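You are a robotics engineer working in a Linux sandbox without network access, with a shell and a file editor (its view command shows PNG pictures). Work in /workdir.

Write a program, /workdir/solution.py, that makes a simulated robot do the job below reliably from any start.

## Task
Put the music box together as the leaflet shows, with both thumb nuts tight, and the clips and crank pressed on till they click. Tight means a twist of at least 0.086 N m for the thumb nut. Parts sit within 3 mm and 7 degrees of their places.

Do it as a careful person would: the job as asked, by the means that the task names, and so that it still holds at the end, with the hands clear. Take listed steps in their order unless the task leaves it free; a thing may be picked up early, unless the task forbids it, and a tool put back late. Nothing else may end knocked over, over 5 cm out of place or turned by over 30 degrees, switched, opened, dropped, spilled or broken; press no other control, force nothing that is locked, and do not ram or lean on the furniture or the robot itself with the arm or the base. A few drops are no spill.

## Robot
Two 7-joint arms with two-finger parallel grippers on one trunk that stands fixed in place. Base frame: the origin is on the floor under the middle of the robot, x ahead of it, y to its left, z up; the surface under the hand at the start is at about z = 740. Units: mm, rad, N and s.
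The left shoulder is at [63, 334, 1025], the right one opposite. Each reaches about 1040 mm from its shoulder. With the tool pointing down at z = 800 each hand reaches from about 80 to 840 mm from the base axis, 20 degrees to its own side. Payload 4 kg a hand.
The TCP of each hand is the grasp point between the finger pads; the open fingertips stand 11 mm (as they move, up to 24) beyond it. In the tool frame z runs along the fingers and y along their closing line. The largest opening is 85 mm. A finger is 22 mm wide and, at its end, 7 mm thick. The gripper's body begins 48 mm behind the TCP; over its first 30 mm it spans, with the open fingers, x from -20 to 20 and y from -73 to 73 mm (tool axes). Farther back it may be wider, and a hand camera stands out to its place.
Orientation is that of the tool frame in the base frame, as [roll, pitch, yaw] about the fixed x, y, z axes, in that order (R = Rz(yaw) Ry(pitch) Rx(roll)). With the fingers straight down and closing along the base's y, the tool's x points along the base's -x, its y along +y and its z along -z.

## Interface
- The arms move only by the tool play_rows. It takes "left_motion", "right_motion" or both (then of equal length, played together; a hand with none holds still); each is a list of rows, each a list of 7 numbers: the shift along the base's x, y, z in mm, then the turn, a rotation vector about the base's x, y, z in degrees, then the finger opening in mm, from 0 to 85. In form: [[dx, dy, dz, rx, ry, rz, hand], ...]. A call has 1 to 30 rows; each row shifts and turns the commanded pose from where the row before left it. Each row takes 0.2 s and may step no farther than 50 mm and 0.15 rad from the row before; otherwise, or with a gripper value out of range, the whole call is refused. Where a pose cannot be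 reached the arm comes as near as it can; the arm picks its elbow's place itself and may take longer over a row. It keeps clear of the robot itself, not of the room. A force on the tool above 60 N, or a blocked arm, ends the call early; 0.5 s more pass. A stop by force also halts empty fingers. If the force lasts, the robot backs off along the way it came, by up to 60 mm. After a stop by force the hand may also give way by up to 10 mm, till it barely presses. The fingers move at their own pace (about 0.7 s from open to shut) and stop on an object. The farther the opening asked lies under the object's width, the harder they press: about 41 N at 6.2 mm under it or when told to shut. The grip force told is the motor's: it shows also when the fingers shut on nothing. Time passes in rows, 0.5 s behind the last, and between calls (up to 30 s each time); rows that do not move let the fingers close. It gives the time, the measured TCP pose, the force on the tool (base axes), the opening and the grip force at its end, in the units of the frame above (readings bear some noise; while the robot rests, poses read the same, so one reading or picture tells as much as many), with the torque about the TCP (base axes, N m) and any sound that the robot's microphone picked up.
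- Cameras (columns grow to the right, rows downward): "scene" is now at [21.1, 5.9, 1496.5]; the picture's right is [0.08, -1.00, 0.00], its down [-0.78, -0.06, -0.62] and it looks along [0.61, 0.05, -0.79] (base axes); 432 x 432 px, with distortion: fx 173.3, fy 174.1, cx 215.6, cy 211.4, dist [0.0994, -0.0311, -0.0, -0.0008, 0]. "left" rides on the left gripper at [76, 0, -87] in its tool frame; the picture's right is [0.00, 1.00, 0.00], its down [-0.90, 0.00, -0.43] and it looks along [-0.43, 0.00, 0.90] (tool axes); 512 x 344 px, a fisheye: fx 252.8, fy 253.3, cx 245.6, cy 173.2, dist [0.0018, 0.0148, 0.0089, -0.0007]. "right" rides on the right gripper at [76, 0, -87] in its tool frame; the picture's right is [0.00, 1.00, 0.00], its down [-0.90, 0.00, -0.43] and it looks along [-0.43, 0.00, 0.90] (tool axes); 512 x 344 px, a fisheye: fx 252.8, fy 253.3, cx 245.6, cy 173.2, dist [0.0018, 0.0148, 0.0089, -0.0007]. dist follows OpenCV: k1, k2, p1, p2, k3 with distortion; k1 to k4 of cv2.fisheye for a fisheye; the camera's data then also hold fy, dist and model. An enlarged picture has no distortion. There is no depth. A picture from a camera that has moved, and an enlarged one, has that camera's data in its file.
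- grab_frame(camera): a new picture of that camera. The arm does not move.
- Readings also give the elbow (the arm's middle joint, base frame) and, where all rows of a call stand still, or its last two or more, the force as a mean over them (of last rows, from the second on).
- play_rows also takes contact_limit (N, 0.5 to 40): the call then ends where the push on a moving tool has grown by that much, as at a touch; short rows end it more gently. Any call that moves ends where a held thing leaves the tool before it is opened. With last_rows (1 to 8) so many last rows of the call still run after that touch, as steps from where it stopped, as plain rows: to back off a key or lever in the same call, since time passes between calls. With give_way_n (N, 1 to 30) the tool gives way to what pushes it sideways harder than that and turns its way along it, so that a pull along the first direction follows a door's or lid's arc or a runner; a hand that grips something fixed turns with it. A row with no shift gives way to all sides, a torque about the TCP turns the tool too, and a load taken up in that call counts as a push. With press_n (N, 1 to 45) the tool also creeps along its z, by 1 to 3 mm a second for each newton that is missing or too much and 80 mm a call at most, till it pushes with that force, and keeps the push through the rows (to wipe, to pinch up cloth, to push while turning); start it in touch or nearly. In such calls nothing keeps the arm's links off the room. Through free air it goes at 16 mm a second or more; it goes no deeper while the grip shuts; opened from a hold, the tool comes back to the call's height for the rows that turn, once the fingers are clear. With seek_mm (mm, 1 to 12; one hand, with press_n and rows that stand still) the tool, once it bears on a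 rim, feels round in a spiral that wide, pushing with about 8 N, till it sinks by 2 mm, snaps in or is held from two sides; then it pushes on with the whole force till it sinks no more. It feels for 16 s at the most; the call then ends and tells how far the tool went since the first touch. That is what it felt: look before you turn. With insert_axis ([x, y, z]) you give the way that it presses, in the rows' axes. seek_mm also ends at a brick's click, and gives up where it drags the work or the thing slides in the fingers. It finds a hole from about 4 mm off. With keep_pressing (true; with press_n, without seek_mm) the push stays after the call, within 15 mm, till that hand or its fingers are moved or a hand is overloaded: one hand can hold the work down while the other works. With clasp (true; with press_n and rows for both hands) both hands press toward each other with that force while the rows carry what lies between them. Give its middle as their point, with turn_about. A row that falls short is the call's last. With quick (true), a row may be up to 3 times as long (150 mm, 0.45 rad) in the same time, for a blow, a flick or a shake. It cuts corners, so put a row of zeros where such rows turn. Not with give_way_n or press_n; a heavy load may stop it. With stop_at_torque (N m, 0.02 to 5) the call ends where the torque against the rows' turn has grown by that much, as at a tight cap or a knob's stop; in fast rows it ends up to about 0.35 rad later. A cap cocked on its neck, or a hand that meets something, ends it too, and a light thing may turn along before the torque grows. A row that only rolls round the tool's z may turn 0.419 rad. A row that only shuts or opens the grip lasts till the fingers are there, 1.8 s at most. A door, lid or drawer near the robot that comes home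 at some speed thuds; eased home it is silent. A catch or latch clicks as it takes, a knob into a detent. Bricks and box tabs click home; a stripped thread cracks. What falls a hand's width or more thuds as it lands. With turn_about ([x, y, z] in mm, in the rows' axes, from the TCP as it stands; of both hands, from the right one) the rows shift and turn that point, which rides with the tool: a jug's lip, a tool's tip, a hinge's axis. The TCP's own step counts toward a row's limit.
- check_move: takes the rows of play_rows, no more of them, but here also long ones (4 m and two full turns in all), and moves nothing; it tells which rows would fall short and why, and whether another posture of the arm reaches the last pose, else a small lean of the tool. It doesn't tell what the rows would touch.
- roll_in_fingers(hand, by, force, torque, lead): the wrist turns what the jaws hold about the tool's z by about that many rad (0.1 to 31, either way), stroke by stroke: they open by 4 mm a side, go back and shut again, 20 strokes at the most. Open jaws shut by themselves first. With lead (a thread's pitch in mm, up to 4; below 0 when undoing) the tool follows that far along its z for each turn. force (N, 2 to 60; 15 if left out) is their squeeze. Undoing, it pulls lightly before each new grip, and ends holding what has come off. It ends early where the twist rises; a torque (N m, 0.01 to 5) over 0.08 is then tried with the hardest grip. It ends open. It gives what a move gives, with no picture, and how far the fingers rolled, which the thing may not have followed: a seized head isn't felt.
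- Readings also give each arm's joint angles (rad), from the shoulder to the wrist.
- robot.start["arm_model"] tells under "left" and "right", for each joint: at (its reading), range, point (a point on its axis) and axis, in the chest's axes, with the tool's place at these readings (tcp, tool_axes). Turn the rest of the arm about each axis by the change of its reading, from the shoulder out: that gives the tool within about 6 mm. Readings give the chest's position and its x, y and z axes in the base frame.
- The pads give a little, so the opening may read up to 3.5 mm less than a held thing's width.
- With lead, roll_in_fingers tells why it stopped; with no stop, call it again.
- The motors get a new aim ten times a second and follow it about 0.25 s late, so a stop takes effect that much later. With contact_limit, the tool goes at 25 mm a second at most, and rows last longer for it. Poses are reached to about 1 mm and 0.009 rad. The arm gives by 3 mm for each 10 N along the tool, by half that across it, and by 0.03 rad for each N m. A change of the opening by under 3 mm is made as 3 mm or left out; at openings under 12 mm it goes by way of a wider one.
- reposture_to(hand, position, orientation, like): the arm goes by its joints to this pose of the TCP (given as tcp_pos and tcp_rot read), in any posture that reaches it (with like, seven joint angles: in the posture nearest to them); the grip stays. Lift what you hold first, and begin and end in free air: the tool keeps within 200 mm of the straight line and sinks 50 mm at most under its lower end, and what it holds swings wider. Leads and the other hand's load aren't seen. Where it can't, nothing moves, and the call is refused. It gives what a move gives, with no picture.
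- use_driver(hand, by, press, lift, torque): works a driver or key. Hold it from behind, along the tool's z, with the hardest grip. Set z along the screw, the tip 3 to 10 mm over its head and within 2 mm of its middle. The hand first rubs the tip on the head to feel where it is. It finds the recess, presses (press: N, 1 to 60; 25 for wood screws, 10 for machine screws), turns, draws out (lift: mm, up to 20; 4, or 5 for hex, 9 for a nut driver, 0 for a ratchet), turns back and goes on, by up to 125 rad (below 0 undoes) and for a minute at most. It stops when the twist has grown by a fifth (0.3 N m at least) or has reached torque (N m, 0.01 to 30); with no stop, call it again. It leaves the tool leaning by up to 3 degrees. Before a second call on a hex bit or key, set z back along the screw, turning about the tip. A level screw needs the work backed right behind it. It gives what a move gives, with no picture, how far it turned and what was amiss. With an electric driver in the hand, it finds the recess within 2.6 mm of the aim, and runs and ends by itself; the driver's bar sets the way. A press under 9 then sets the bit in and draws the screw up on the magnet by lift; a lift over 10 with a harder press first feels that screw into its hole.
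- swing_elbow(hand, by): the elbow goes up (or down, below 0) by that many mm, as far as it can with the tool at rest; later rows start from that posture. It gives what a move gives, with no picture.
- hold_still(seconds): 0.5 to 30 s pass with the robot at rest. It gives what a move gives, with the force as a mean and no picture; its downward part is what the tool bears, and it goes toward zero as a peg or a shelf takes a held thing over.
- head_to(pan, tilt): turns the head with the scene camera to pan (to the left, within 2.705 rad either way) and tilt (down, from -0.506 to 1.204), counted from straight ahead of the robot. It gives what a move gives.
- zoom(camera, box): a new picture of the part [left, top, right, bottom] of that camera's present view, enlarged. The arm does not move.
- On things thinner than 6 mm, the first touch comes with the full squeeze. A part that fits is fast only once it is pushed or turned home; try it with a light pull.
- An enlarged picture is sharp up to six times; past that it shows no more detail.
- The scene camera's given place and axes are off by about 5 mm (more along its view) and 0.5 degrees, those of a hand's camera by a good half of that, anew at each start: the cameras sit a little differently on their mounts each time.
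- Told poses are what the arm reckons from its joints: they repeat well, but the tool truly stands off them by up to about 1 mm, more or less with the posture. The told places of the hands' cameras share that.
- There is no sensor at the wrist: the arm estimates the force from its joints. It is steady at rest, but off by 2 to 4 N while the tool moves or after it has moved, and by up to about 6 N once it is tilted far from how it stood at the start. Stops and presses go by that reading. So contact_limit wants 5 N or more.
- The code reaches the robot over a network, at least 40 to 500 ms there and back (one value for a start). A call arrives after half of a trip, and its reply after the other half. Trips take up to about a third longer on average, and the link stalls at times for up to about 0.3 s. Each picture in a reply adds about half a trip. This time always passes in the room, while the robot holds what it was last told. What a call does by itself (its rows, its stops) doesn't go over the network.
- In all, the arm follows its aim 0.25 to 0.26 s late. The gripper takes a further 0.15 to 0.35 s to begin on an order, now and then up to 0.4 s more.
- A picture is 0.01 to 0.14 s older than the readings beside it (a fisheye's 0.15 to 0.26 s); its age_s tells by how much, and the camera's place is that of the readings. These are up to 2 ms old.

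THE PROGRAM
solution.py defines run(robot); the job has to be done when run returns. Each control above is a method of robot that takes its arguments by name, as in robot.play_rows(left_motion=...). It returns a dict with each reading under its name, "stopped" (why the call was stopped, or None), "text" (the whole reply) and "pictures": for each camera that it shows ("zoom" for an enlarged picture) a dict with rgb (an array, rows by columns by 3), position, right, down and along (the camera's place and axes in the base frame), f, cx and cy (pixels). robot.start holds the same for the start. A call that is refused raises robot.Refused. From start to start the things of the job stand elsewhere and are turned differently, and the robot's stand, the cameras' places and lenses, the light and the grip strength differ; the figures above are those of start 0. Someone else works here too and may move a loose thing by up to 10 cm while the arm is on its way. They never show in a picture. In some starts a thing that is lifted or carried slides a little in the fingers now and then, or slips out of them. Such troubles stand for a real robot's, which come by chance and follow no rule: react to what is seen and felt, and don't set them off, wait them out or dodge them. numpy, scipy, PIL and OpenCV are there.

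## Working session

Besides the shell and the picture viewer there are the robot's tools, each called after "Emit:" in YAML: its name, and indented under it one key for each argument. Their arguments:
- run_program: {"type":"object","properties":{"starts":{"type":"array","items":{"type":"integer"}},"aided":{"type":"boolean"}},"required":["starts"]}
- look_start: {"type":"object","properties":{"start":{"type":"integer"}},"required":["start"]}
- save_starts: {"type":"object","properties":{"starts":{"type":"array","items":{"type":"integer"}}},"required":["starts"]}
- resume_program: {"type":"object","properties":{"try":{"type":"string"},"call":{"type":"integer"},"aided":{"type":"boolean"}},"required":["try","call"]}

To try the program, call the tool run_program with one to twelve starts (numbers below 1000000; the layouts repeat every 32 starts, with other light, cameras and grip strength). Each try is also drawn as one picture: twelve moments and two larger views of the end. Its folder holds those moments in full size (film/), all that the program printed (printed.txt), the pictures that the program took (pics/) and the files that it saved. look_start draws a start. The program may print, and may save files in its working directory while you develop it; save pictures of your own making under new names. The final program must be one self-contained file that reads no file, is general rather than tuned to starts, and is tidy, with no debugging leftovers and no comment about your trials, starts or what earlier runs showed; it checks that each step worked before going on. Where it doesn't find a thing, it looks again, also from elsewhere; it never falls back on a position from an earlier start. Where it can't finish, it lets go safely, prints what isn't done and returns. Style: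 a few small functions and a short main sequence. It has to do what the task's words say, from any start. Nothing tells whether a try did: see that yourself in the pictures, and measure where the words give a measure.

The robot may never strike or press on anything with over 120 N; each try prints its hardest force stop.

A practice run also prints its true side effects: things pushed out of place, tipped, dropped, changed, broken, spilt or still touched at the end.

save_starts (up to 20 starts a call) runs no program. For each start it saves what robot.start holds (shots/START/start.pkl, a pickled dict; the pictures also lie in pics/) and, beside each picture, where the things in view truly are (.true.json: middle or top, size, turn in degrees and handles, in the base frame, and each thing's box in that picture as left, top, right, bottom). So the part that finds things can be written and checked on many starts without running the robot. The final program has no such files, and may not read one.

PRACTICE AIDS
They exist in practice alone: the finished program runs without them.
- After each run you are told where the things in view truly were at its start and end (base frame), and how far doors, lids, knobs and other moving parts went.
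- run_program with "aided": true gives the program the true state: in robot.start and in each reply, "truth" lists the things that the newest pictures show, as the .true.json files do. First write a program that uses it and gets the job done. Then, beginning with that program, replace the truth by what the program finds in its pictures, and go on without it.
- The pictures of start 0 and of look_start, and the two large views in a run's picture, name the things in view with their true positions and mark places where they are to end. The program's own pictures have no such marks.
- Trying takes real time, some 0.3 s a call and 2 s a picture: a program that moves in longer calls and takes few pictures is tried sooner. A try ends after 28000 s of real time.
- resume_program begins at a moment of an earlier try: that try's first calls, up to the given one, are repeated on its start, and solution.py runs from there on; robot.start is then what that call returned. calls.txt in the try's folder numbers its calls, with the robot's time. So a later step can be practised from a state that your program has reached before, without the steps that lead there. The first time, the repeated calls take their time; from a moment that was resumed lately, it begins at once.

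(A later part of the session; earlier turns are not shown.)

Emit:
run_program:
  starts: [108,117,118,119,122,124,125,126,127,128,129,130]

```text
start 108: the program ran to its end; ended at 1868 s after 605 calls; force stops 0; side effects: none; picture: runs/050_start108/film.png
truly, at the start (base frame, mm): pin cylinder middle [695.0, 354.0, 772.0], turned -1.0 degrees; comb block middle [482.0, 50.0, 758.0], turned 144.0 degrees; steel comb middle [511.0, 265.0, 759.0], turned -91.0 degrees; trinket drawer middle [463.0, -353.0, 761.0], turned -175.0 degrees; clear cover middle [698.0, -324.0, 788.0], turned -2.0 degrees; bearing clip middle [777.0, 179.0, 748.0], turned -10.0 degrees; bearing clip middle [451.0, 401.0, 754.0], turned -64.0 degrees; thumb nut middle [545.0, 469.0, 755.0], turned 100.0 degrees; thumb nut middle [642.0, 255.0, 755.0], turned -81.0 degrees; crank middle [569.0, -245.0, 763.0], turned 68.0 degrees; music box case middle [637.0, 53.0, 789.0], turned -91.0 degrees; music box work board middle [592.0, 54.0, 758.0], turned -91.0 degrees
truly, at the end (base frame, mm): pin cylinder middle [659.0, 21.0, 818.0], turned -1.0 degrees; comb block middle [608.0, 46.0, 804.0], turned -90.0 degrees; steel comb middle [618.0, 46.0, 817.0], turned -90.0 degrees; flywheel middle [616.0, 123.0, 813.0], turned -81.0 degrees; trinket drawer middle [597.0, 54.0, 769.0], turned -90.0 degrees; clear cover middle [641.0, 54.0, 828.0], turned -90.0 degrees; bearing clip middle [659.0, -8.0, 825.0], turned -90.0 degrees; bearing clip middle [660.0, 104.0, 825.0], turned 89.0 degrees; thumb nut middle [607.0, 22.0, 827.0], turned 155.0 degrees; thumb nut middle [607.0, 70.0, 827.0], turned -51.0 degrees; crank middle [659.0, -79.0, 806.0], turned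 -1.0 degrees
Trying again: the bearing clip is no longer where it was.
The music box is put together.

start 117: the program ran to its end; ended at 1747 s after 581 calls; force stops 0; side effects: none; picture: runs/050_start117/film.png
truly, at the start (base frame, mm): pin cylinder middle [729.0, 258.0, 772.0], turned 2.0 degrees; comb block middle [799.0, 336.0, 756.0], turned 31.0 degrees; steel comb middle [549.0, 160.0, 759.0], turned -88.0 degrees; flywheel middle [636.0, -192.0, 767.0], turned -2.0 degrees; trinket drawer middle [662.0, -375.0, 761.0], turned 1.0 degrees; clear cover middle [810.0, -381.0, 787.0], turned 96.0 degrees; bearing clip middle [510.0, 67.0, 754.0], turned -52.0 degrees; bearing clip middle [822.0, 97.0, 748.0], turned -13.0 degrees; thumb nut middle [631.0, 95.0, 755.0], turned -14.0 degrees; thumb nut middle [557.0, -106.0, 755.0], turned -163.0 degrees; crank middle [546.0, -378.0, 763.0], turned -79.0 degrees; music box case middle [685.0, -45.0, 789.0], turned -88.0 degrees; music box work board middle [640.0, -47.0, 758.0], turned -88.0 degrees
truly, at the end (base frame, mm): pin cylinder middle [700.0, -76.0, 818.0], turned -1.0 degrees; comb block middle [649.0, -51.0, 804.0], turned 89.0 degrees; steel comb middle [660.0, -51.0, 817.0], turned -91.0 degrees; flywheel middle [658.0, 26.0, 813.0], turned -65.0 degrees; trinket drawer middle [639.0, -42.0, 769.0], turned -91.0 degrees; clear cover middle [684.0, -43.0, 828.0], turned -91.0 degrees; bearing clip middle [702.0, 7.0, 825.0], turned 88.0 degrees; bearing clip middle [700.0, -105.0, 825.0], turned 89.0 degrees; thumb nut middle [648.0, -74.0, 827.0], turned -35.0 degrees; thumb nut middle [649.0, -26.0, 827.0], turned 176.0 degrees; crank middle [699.0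, -175.0, 806.0], turned -1.0 degrees
Trying again: the bearing clip is no longer where it was.
Trying again: the thumb nut is not in the fingers.
The music box is put together.

start 118: the program ran to its end; ended at 1478 s after 469 calls; force stops 0; side effects: none; picture: runs/050_start118/film.png
truly, at the start (base frame, mm): pin cylinder middle [749.0, 177.0, 772.0], turned -4.0 degrees; comb block middle [758.0, 44.0, 758.0], turned -169.0 degrees; steel comb middle [559.0, 99.0, 759.0], turned -94.0 degrees; flywheel middle [507.0, -194.0, 767.0], turned 135.0 degrees; trinket drawer middle [503.0, -483.0, 766.0], turned -77.0 degrees; clear cover middle [678.0, -476.0, 789.0], turned 68.0 degrees; bearing clip middle [559.0, 30.0, 754.0], turned -45.0 degrees; bearing clip middle [630.0, 99.0, 754.0], turned 128.0 degrees; thumb nut middle [643.0, 314.0, 751.0], turned 151.0 degrees; thumb nut middle [476.0, -9.0, 755.0], turned 5.0 degrees; crank middle [560.0, -365.0, 763.0], turned -177.0 degrees; music box work board middle [627.0, -116.0, 758.0], turned -94.0 degrees; music box case middle [672.0, -120.0, 789.0], turned -94.0 degrees
truly, at the end (base frame, mm): pin cylinder middle [689.0, -156.0, 818.0], turned 176.0 degrees; comb block middle [638.0, -128.0, 804.0], turned -94.0 degrees; steel comb middle [650.0, -128.0, 817.0], turned -93.0 degrees; flywheel middle [650.0, -52.0, 813.0], turned -15.0 degrees; trinket drawer middle [628.0, -119.0, 769.0], turned -93.0 degrees; clear cover middle [672.0, -122.0, 828.0], turned -93.0 degrees; bearing clip middle [687.0, -185.0, 825.0], turned -92.0 degrees; bearing clip middle [693.0, -73.0, 825.0], turned 87.0 degrees; thumb nut middle [636.0, -152.0, 827.0], turned -30.0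 degrees; thumb nut middle [639.0, -104.0, 827.0], turned -43.0 degrees; crank middle [683.0, -255.0, 806.0], turned -3.0 degrees
The music box is put together.

start 119: the program ran to its end; ended at 2097 s after 685 calls; force stops 0; side effects: none; picture: runs/050_start119/film.png
truly, at the start (base frame, mm): pin cylinder middle [766.0, 300.0, 772.0], turned -6.0 degrees; comb block middle [514.0, 313.0, 758.0], turned 59.0 degrees; steel comb middle [574.0, 229.0, 759.0], turned -96.0 degrees; flywheel middle [554.0, 90.0, 767.0], turned 85.0 degrees; trinket drawer middle [534.0, -351.0, 767.0], turned -84.0 degrees; clear cover middle [682.0, -378.0, 789.0], turned 79.0 degrees; bearing clip middle [674.0, 452.0, 748.0], turned 97.0 degrees; bearing clip middle [727.0, 139.0, 754.0], turned -137.0 degrees; thumb nut middle [580.0, 137.0, 755.0], turned 111.0 degrees; thumb nut middle [496.0, 106.0, 755.0], turned -10.0 degrees; crank middle [561.0, -268.0, 763.0], turned 149.0 degrees; music box work board middle [635.0, 11.0, 758.0], turned -96.0 degrees; music box case middle [680.0, 6.0, 789.0], turned -96.0 degrees
truly, at the end (base frame, mm): pin cylinder middle [698.0, -27.0, 818.0], turned 174.0 degrees; comb block middle [649.0, 3.0, 804.0], turned 85.0 degrees; steel comb middle [661.0, 1.0, 817.0], turned -95.0 degrees; flywheel middle [664.0, 78.0, 813.0], turned 95.0 degrees; trinket drawer middle [640.0, 11.0, 769.0], turned -95.0 degrees; clear cover middle [684.0, 7.0, 828.0], turned -95.0 degrees; bearing clip middle [696.0, -56.0, 825.0], turned -93.0 degrees; bearing clip middle [706.0, 55.0, 825.0], turned -95.0 degrees; thumb nut middle [651.0, 26.0, 827.0], turned 93.0 degrees; thumb nut middle [647.0, -22.0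, 827.0], turned -85.0 degrees; crank middle [689.0, -126.0, 806.0], turned -6.0 degrees
Trying again: the bearing clip is not in its seat.
Trying again: the bearing clip is not in its seat.
Trying again: the bearing clip is no longer where it was.
The music box is put together.

start 122: the program ran to its end; ended at 1977 s after 728 calls; force stops 0; side effects: none; picture: runs/050_start122/film.png
truly, at the start (base frame, mm): pin cylinder middle [627.0, 415.0, 772.0], turned 4.0 degrees; comb block middle [430.0, 450.0, 758.0], turned 40.0 degrees; steel comb middle [451.0, 310.0, 759.0], turned -86.0 degrees; flywheel middle [477.0, -129.0, 767.0], turned -172.0 degrees; trinket drawer middle [485.0, -293.0, 764.0], turned -165.0 degrees; clear cover middle [609.0, -207.0, 789.0], turned 90.0 degrees; bearing clip middle [571.0, 476.0, 754.0], turned -91.0 degrees; bearing clip middle [687.0, 327.0, 754.0], turned -5.0 degrees; thumb nut middle [433.0, 185.0, 755.0], turned 23.0 degrees; thumb nut middle [630.0, 250.0, 755.0], turned -79.0 degrees; crank middle [508.0, -178.0, 763.0], turned 125.0 degrees; music box case middle [595.0, 110.0, 789.0], turned -86.0 degrees; music box work board middle [550.0, 107.0, 758.0], turned -86.0 degrees
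truly, at the end (base frame, mm): pin cylinder middle [620.0, 83.0, 818.0], turned 5.0 degrees; comb block middle [566.0, 103.0, 804.0], turned 95.0 degrees; steel comb middle [577.0, 104.0, 817.0], turned -84.0 degrees; flywheel middle [567.0, 181.0, 813.0], turned -171.0 degrees; trinket drawer middle [555.0, 110.0, 769.0], turned -84.0 degrees; clear cover middle [600.0, 114.0, 828.0], turned -84.0 degrees; bearing clip middle [612.0, 166.0, 825.0], turned 96.0 degrees; bearing clip middle [623.0, 54.0, 825.0], turned -84.0 degrees; thumb nut middle [568.0, 79.0, 827.0], turned -72.0 degrees; thumb nut middle [564.0, 127.0, 827.0], turned -105.0 degrees; crank middle [629.0, -16.0, 806.0], turned 5.0 degrees
Trying again: the bearing clip is not in its seat.
Trying again: the bearing clip does not go in.
Trying again: the thumb nut is not in the fingers.
Trying again: the right arm was stopped in row 17 (right hand): the held thing left the tool; the commanded pose is now the measured one.
Trying again: the crank is not in the fingers.
The music box is put together.

start 124: the program ran to its end; ended at 1501 s after 480 calls; force stops 0; side effects: none; picture: runs/050_start124/film.png
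truly, at the start (base frame, mm): pin cylinder middle [681.0, 276.0, 772.0], turned 1.0 degrees; comb block middle [483.0, 64.0, 758.0], turned 45.0 degrees; steel comb middle [500.0, 181.0, 759.0], turned -89.0 degrees; flywheel middle [457.0, -183.0, 767.0], turned -122.0 degrees; trinket drawer middle [521.0, -438.0, 761.0], turned -180.0 degrees; clear cover middle [676.0, -419.0, 788.0], turned 180.0 degrees; bearing clip middle [736.0, 224.0, 754.0], turned -34.0 degrees; bearing clip middle [446.0, 283.0, 754.0], turned -23.0 degrees; thumb nut middle [733.0, 123.0, 755.0], turned 106.0 degrees; thumb nut middle [448.0, 130.0, 755.0], turned 63.0 degrees; crank middle [490.0, -335.0, 763.0], turned 121.0 degrees; music box case middle [632.0, -27.0, 789.0], turned -89.0 degrees; music box work board middle [587.0, -27.0, 758.0], turned -89.0 degrees
truly, at the end (base frame, mm): pin cylinder middle [654.0, -61.0, 818.0], turned 1.0 degrees; comb block middle [602.0, -37.0, 804.0], turned 91.0 degrees; steel comb middle [613.0, -37.0, 817.0], turned -89.0 degrees; flywheel middle [608.0, 41.0, 813.0], turned -32.0 degrees; trinket drawer middle [591.0, -28.0, 769.0], turned -89.0 degrees; clear cover middle [635.0, -29.0, 828.0], turned -89.0 degrees; bearing clip middle [654.0, -90.0, 825.0], turned -89.0 degrees; bearing clip middle [653.0, 22.0, 825.0], turned 90.0 degrees; thumb nut middle [602.0, -60.0, 827.0], turned 90.0 degrees; thumb nut middle [601.0, -12.0, 827.0], turned -61.0 degrees; crank middle [655.0, -160.0, 806.0], turned 1.0 degrees
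The music box is put together.

start 125: the program ran to its end; ended at 1627 s after 515 calls; force stops 0; side effects: none; picture: runs/050_start125/film.png
truly, at the start (base frame, mm): pin cylinder middle [751.0, 319.0, 772.0], turned -2.0 degrees; comb block middle [555.0, 103.0, 758.0], turned 27.0 degrees; steel comb middle [564.0, 235.0, 759.0], turned -92.0 degrees; flywheel middle [472.0, -356.0, 767.0], turned 86.0 degrees; trinket drawer middle [567.0, -383.0, 763.0], turned 27.0 degrees; clear cover middle [736.0, -302.0, 789.0], turned 84.0 degrees; bearing clip middle [491.0, 224.0, 754.0], turned -85.0 degrees; bearing clip middle [801.0, 106.0, 754.0], turned -81.0 degrees; thumb nut middle [528.0, 348.0, 755.0], turned 62.0 degrees; thumb nut middle [558.0, 427.0, 755.0], turned -118.0 degrees; crank middle [514.0, -239.0, 763.0], turned 11.0 degrees; music box work board middle [639.0, 22.0, 758.0], turned -92.0 degrees; music box case middle [684.0, 20.0, 789.0], turned -92.0 degrees
truly, at the end (base frame, mm): pin cylinder middle [704.0, -15.0, 818.0], turned 178.0 degrees; comb block middle [653.0, 12.0, 804.0], turned 88.0 degrees; steel comb middle [664.0, 12.0, 817.0], turned -92.0 degrees; flywheel middle [664.0, 89.0, 813.0], turned 40.0 degrees; trinket drawer middle [643.0, 21.0, 769.0], turned -92.0 degrees; clear cover middle [686.0, 18.0, 828.0], turned -92.0 degrees; bearing clip middle [707.0, 68.0, 825.0], turned 87.0 degrees; bearing clip middle [702.0, -44.0, 825.0], turned -92.0 degrees; thumb nut middle [651.0, -12.0, 827.0], turned 67.0 degrees; thumb nut middle [653.0, 36.0, 827.0], turned 114.0 degrees; crank middle [700.0, -114.0, 806.0], turned -2.0 degrees
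Trying again: the fingers do not get down round the clear cover.
The music box is put together.

start 126: the program ran to its end; ended at 1961 s after 603 calls; force stops 0; side effects: none; picture: runs/050_start126/film.png
truly, at the start (base frame, mm): pin cylinder middle [720.0, 158.0, 772.0], turned -2.0 degrees; comb block middle [507.0, -113.0, 758.0], turned -35.0 degrees; steel comb middle [533.0, 74.0, 759.0], turned -92.0 degrees; flywheel middle [424.0, -447.0, 759.0], turned 76.0 degrees; trinket drawer middle [525.0, -464.0, 766.0], turned 91.0 degrees; clear cover middle [660.0, -510.0, 789.0], turned -91.0 degrees; bearing clip middle [468.0, 262.0, 754.0], turned -150.0 degrees; bearing clip middle [588.0, 267.0, 754.0], turned 27.0 degrees; thumb nut middle [674.0, 249.0, 755.0], turned 134.0 degrees; thumb nut middle [467.0, 81.0, 755.0], turned 124.0 degrees; crank middle [765.0, -427.0, 751.0], turned -18.0 degrees; music box case middle [653.0, -141.0, 789.0], turned -92.0 degrees; music box work board middle [608.0, -139.0, 758.0], turned -92.0 degrees
truly, at the end (base frame, mm): pin cylinder middle [672.0, -176.0, 818.0], turned -3.0 degrees; comb block middle [622.0, -149.0, 804.0], turned -93.0 degrees; steel comb middle [633.0, -148.0, 817.0], turned -93.0 degrees; flywheel middle [633.0, -72.0, 813.0], turned -120.0 degrees; trinket drawer middle [612.0, -139.0, 769.0], turned -93.0 degrees; clear cover middle [656.0, -143.0, 828.0], turned -93.0 degrees; bearing clip middle [670.0, -205.0, 825.0], turned 87.0 degrees; bearing clip middle [676.0, -93.0, 825.0], turned 86.0 degrees; thumb nut middle [620.0, -172.0, 827.0], turned -137.0 degrees; thumb nut middle [623.0, -124.0, 827.0], turned 28.0 degrees; crank middle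 [667.0, -275.0, 806.0], turned -3.0 degrees
Trying again: the bearing clip is not in its seat.
Trying again: the thumb nut is no longer where it was.
The music box is put together.

start 127: the program ran to its end; ended at 1465 s after 497 calls; force stops 0; side effects: none; picture: runs/050_start127/film.png
truly, at the start (base frame, mm): pin cylinder middle [623.0, 228.0, 772.0], turned 1.0 degrees; comb block middle [413.0, 18.0, 758.0], turned -134.0 degrees; steel comb middle [440.0, 135.0, 759.0], turned -89.0 degrees; flywheel middle [394.0, -303.0, 767.0], turned -133.0 degrees; trinket drawer middle [438.0, -443.0, 766.0], turned 11.0 degrees; clear cover middle [603.0, -393.0, 789.0], turned -5.0 degrees; bearing clip middle [554.0, 151.0, 754.0], turned -103.0 degrees; bearing clip middle [681.0, -1.0, 754.0], turned -175.0 degrees; thumb nut middle [392.0, 327.0, 755.0], turned 168.0 degrees; thumb nut middle [351.0, -52.0, 748.0], turned -134.0 degrees; crank middle [481.0, -336.0, 763.0], turned 36.0 degrees; music box case middle [571.0, -74.0, 789.0], turned -89.0 degrees; music box work board middle [526.0, -74.0, 758.0], turned -89.0 degrees
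truly, at the end (base frame, mm): pin cylinder middle [586.0, -107.0, 818.0], turned -1.0 degrees; comb block middle [535.0, -82.0, 804.0], turned -90.0 degrees; steel comb middle [546.0, -82.0, 817.0], turned -91.0 degrees; flywheel middle [544.0, -5.0, 813.0], turned -164.0 degrees; trinket drawer middle [525.0, -74.0, 769.0], turned -91.0 degrees; clear cover middle [569.0, -74.0, 828.0], turned -91.0 degrees; bearing clip middle [587.0, -24.0, 825.0], turned 92.0 degrees; bearing clip middle [586.0, -136.0, 825.0], turned -90.0 degrees; thumb nut middle [534.0, -106.0, 827.0], turned 154.0 degrees; thumb nut middle [535.0, -58.0, 827.0], turned -146.0 degrees; crank middle [585.0, -207.0, 806.0], turned -1.0 degrees
The music box is put together.

start 128: the program ran to its end; ended at 1604 s after 500 calls; force stops 0; side effects: none; picture: runs/050_start128/film.png
truly, at the start (base frame, mm): pin cylinder middle [675.0, 388.0, 772.0], turned 5.0 degrees; comb block middle [500.0, 132.0, 758.0], turned 115.0 degrees; steel comb middle [500.0, 282.0, 759.0], turned -85.0 degrees; flywheel middle [460.0, -65.0, 767.0], turned -6.0 degrees; trinket drawer middle [503.0, -315.0, 764.0], turned -47.0 degrees; clear cover middle [715.0, -191.0, 789.0], turned 52.0 degrees; bearing clip middle [758.0, 312.0, 746.0], turned 167.0 degrees; bearing clip middle [499.0, 397.0, 754.0], turned 124.0 degrees; thumb nut middle [523.0, 479.0, 755.0], turned 147.0 degrees; thumb nut middle [426.0, 167.0, 752.0], turned -135.0 degrees; crank middle [581.0, -188.0, 763.0], turned 55.0 degrees; music box work board middle [600.0, 79.0, 758.0], turned -85.0 degrees; music box case middle [645.0, 83.0, 789.0], turned -85.0 degrees
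truly, at the end (base frame, mm): pin cylinder middle [668.0, 51.0, 818.0], turned 5.0 degrees; comb block middle [614.0, 72.0, 804.0], turned 94.0 degrees; steel comb middle [626.0, 73.0, 817.0], turned -86.0 degrees; flywheel middle [616.0, 149.0, 813.0], turned -22.0 degrees; trinket drawer middle [604.0, 79.0, 769.0], turned -86.0 degrees; clear cover middle [648.0, 83.0, 828.0], turned -86.0 degrees; bearing clip middle [670.0, 22.0, 825.0], turned -86.0 degrees; bearing clip middle [662.0, 134.0, 825.0], turned 94.0 degrees; thumb nut middle [612.0, 96.0, 827.0], turned 133.0 degrees; thumb nut middle [616.0, 48.0, 827.0], turned -53.0 degrees; crank middle [677.0, -48.0, 806.0], turned 5.0 degrees
The music box is put together.

start 129: the program ran to its end; ended at 1419 s after 462 calls; force stops 0; side effects: none; picture: runs/050_start129/film.png
truly, at the start (base frame, mm): pin cylinder middle [670.0, 202.0, 772.0], turned 0.0 degrees; comb block middle [473.0, 290.0, 758.0], turned 126.0 degrees; steel comb middle [487.0, 110.0, 759.0], turned -90.0 degrees; flywheel middle [496.0, -252.0, 767.0], turned -117.0 degrees; trinket drawer middle [478.0, -497.0, 764.0], turned 28.0 degrees; clear cover middle [664.0, -464.0, 789.0], turned 97.0 degrees; bearing clip middle [738.0, -5.0, 752.0], turned 0.0 degrees; bearing clip middle [540.0, 43.0, 754.0], turned 16.0 degrees; thumb nut middle [535.0, 236.0, 755.0], turned -146.0 degrees; thumb nut middle [594.0, 36.0, 755.0], turned 89.0 degrees; crank middle [564.0, -408.0, 763.0], turned 47.0 degrees; music box case middle [617.0, -99.0, 789.0], turned -90.0 degrees; music box work board middle [572.0, -100.0, 758.0], turned -90.0 degrees
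truly, at the end (base frame, mm): pin cylinder middle [637.0, -133.0, 818.0], turned 0.0 degrees; comb block middle [585.0, -108.0, 804.0], turned -91.0 degrees; steel comb middle [596.0, -108.0, 817.0], turned -90.0 degrees; flywheel middle [594.0, -31.0, 813.0], turned -162.0 degrees; trinket drawer middle [575.0, -99.0, 769.0], turned -90.0 degrees; clear cover middle [620.0, -99.0, 828.0], turned -90.0 degrees; bearing clip middle [637.0, -162.0, 825.0], turned -89.0 degrees; bearing clip middle [637.0, -50.0, 825.0], turned 91.0 degrees; thumb nut middle [585.0, -132.0, 827.0], turned 56.0 degrees; thumb nut middle [585.0, -84.0, 827.0], turned 18.0 degrees; crank middle [637.0, -232.0, 806.0], turned 0.0 degrees
The music box is put together.

start 130: the program ran to its end; ended at 1379 s after 475 calls; force stops 0; side effects: none; picture: runs/050_start130/film.png
truly, at the start (base frame, mm): pin cylinder middle [762.0, 317.0, 772.0], turned -2.0 degrees; comb block middle [515.0, 311.0, 758.0], turned 60.0 degrees; steel comb middle [576.0, 232.0, 759.0], turned -92.0 degrees; flywheel middle [512.0, -3.0, 767.0], turned 22.0 degrees; trinket drawer middle [521.0, -332.0, 765.0], turned -136.0 degrees; clear cover middle [800.0, -330.0, 788.0], turned -63.0 degrees; bearing clip middle [528.0, 451.0, 751.0], turned 88.0 degrees; bearing clip middle [811.0, 239.0, 754.0], turned 55.0 degrees; thumb nut middle [579.0, 164.0, 755.0], turned 5.0 degrees; thumb nut middle [527.0, 109.0, 755.0], turned -81.0 degrees; crank middle [654.0, -260.0, 763.0], turned -5.0 degrees; music box work board middle [652.0, 19.0, 758.0], turned -92.0 degrees; music box case middle [697.0, 18.0, 789.0], turned -92.0 degrees
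truly, at the end (base frame, mm): pin cylinder middle [707.0, -18.0, 818.0], turned 177.0 degrees; comb block middle [657.0, 10.0, 804.0], turned 87.0 degrees; steel comb middle [668.0, 9.0, 817.0], turned -93.0 degrees; flywheel middle [668.0, 86.0, 813.0], turned 156.0 degrees; trinket drawer middle [647.0, 19.0, 769.0], turned -93.0 degrees; clear cover middle [690.0, 16.0, 828.0], turned -93.0 degrees; bearing clip middle [711.0, 65.0, 825.0], turned 87.0 degrees; bearing clip middle [706.0, -47.0, 825.0], turned 86.0 degrees; thumb nut middle [655.0, -14.0, 827.0], turned 33.0 degrees; thumb nut middle [658.0, 34.0, 827.0], turned -103.0 degrees; crank middle [702.0, -117.0, 806.0], turned -3.0 degrees
The music box is put together.
```

```bash
cd /workdir && mkdir -p keep/src_050 && cp src/*.py keep/src_050/ && ls . keep && wc -l src/*.py
```

```text
.:
base0.py
bias.py
build.py
cal0.pkl
clips.py
data
dbg.py
dd.py
dev.py
dv.py
e.py
e4.py
ed.py
ev.sh
fixdata.py
gt.py
homes.py
keep
lg.sh
m_abs.py
m_all.py
m_case.py
m_cov.py
m_cov2.py
m_cov3.py
m_cyl.py
m_dr.py
m_dr2.py
m_drop.py
m_drop2.py
m_f.py
m_far.py
m_fing.py
m_fix.py
m_g.py
m_hand.py
m_hand2.py
m_hand3.py
m_hand4.py
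m_home.py
m_ins.py
m_kits.py
m_lay.py
m_like.py
m_parts.py
m_parts2.py
m_plan.py
m_plan2.py
m_rec.py
m_rec2.py
m_scenes.py
m_seat.py
m_seat2.py
m_t.py
mont.py
pecks.py
pics
res.py
runs
scores.py
seeks.py
shots
slips.py
solution.py
src
start0
t.py
t2.py
t_fly.py
t_leaf.py
tab.py
v
x1.py
x2.py
x_collect.py
x_crank.py
x_e5.py
x_g.py
x_short.py

keep:
004_start0
005_start0
006_start0
solution_042_plain.py
src_036
src_037
src_042
src_046
src_050
  334 src/10_geometry.py
  143 src/20_parts.py
  317 src/30_vision.py
  194 src/40_arms.py
  186 src/50_planning.py
  215 src/60_bench.py
  516 src/70_skills.py
 1905 total
```

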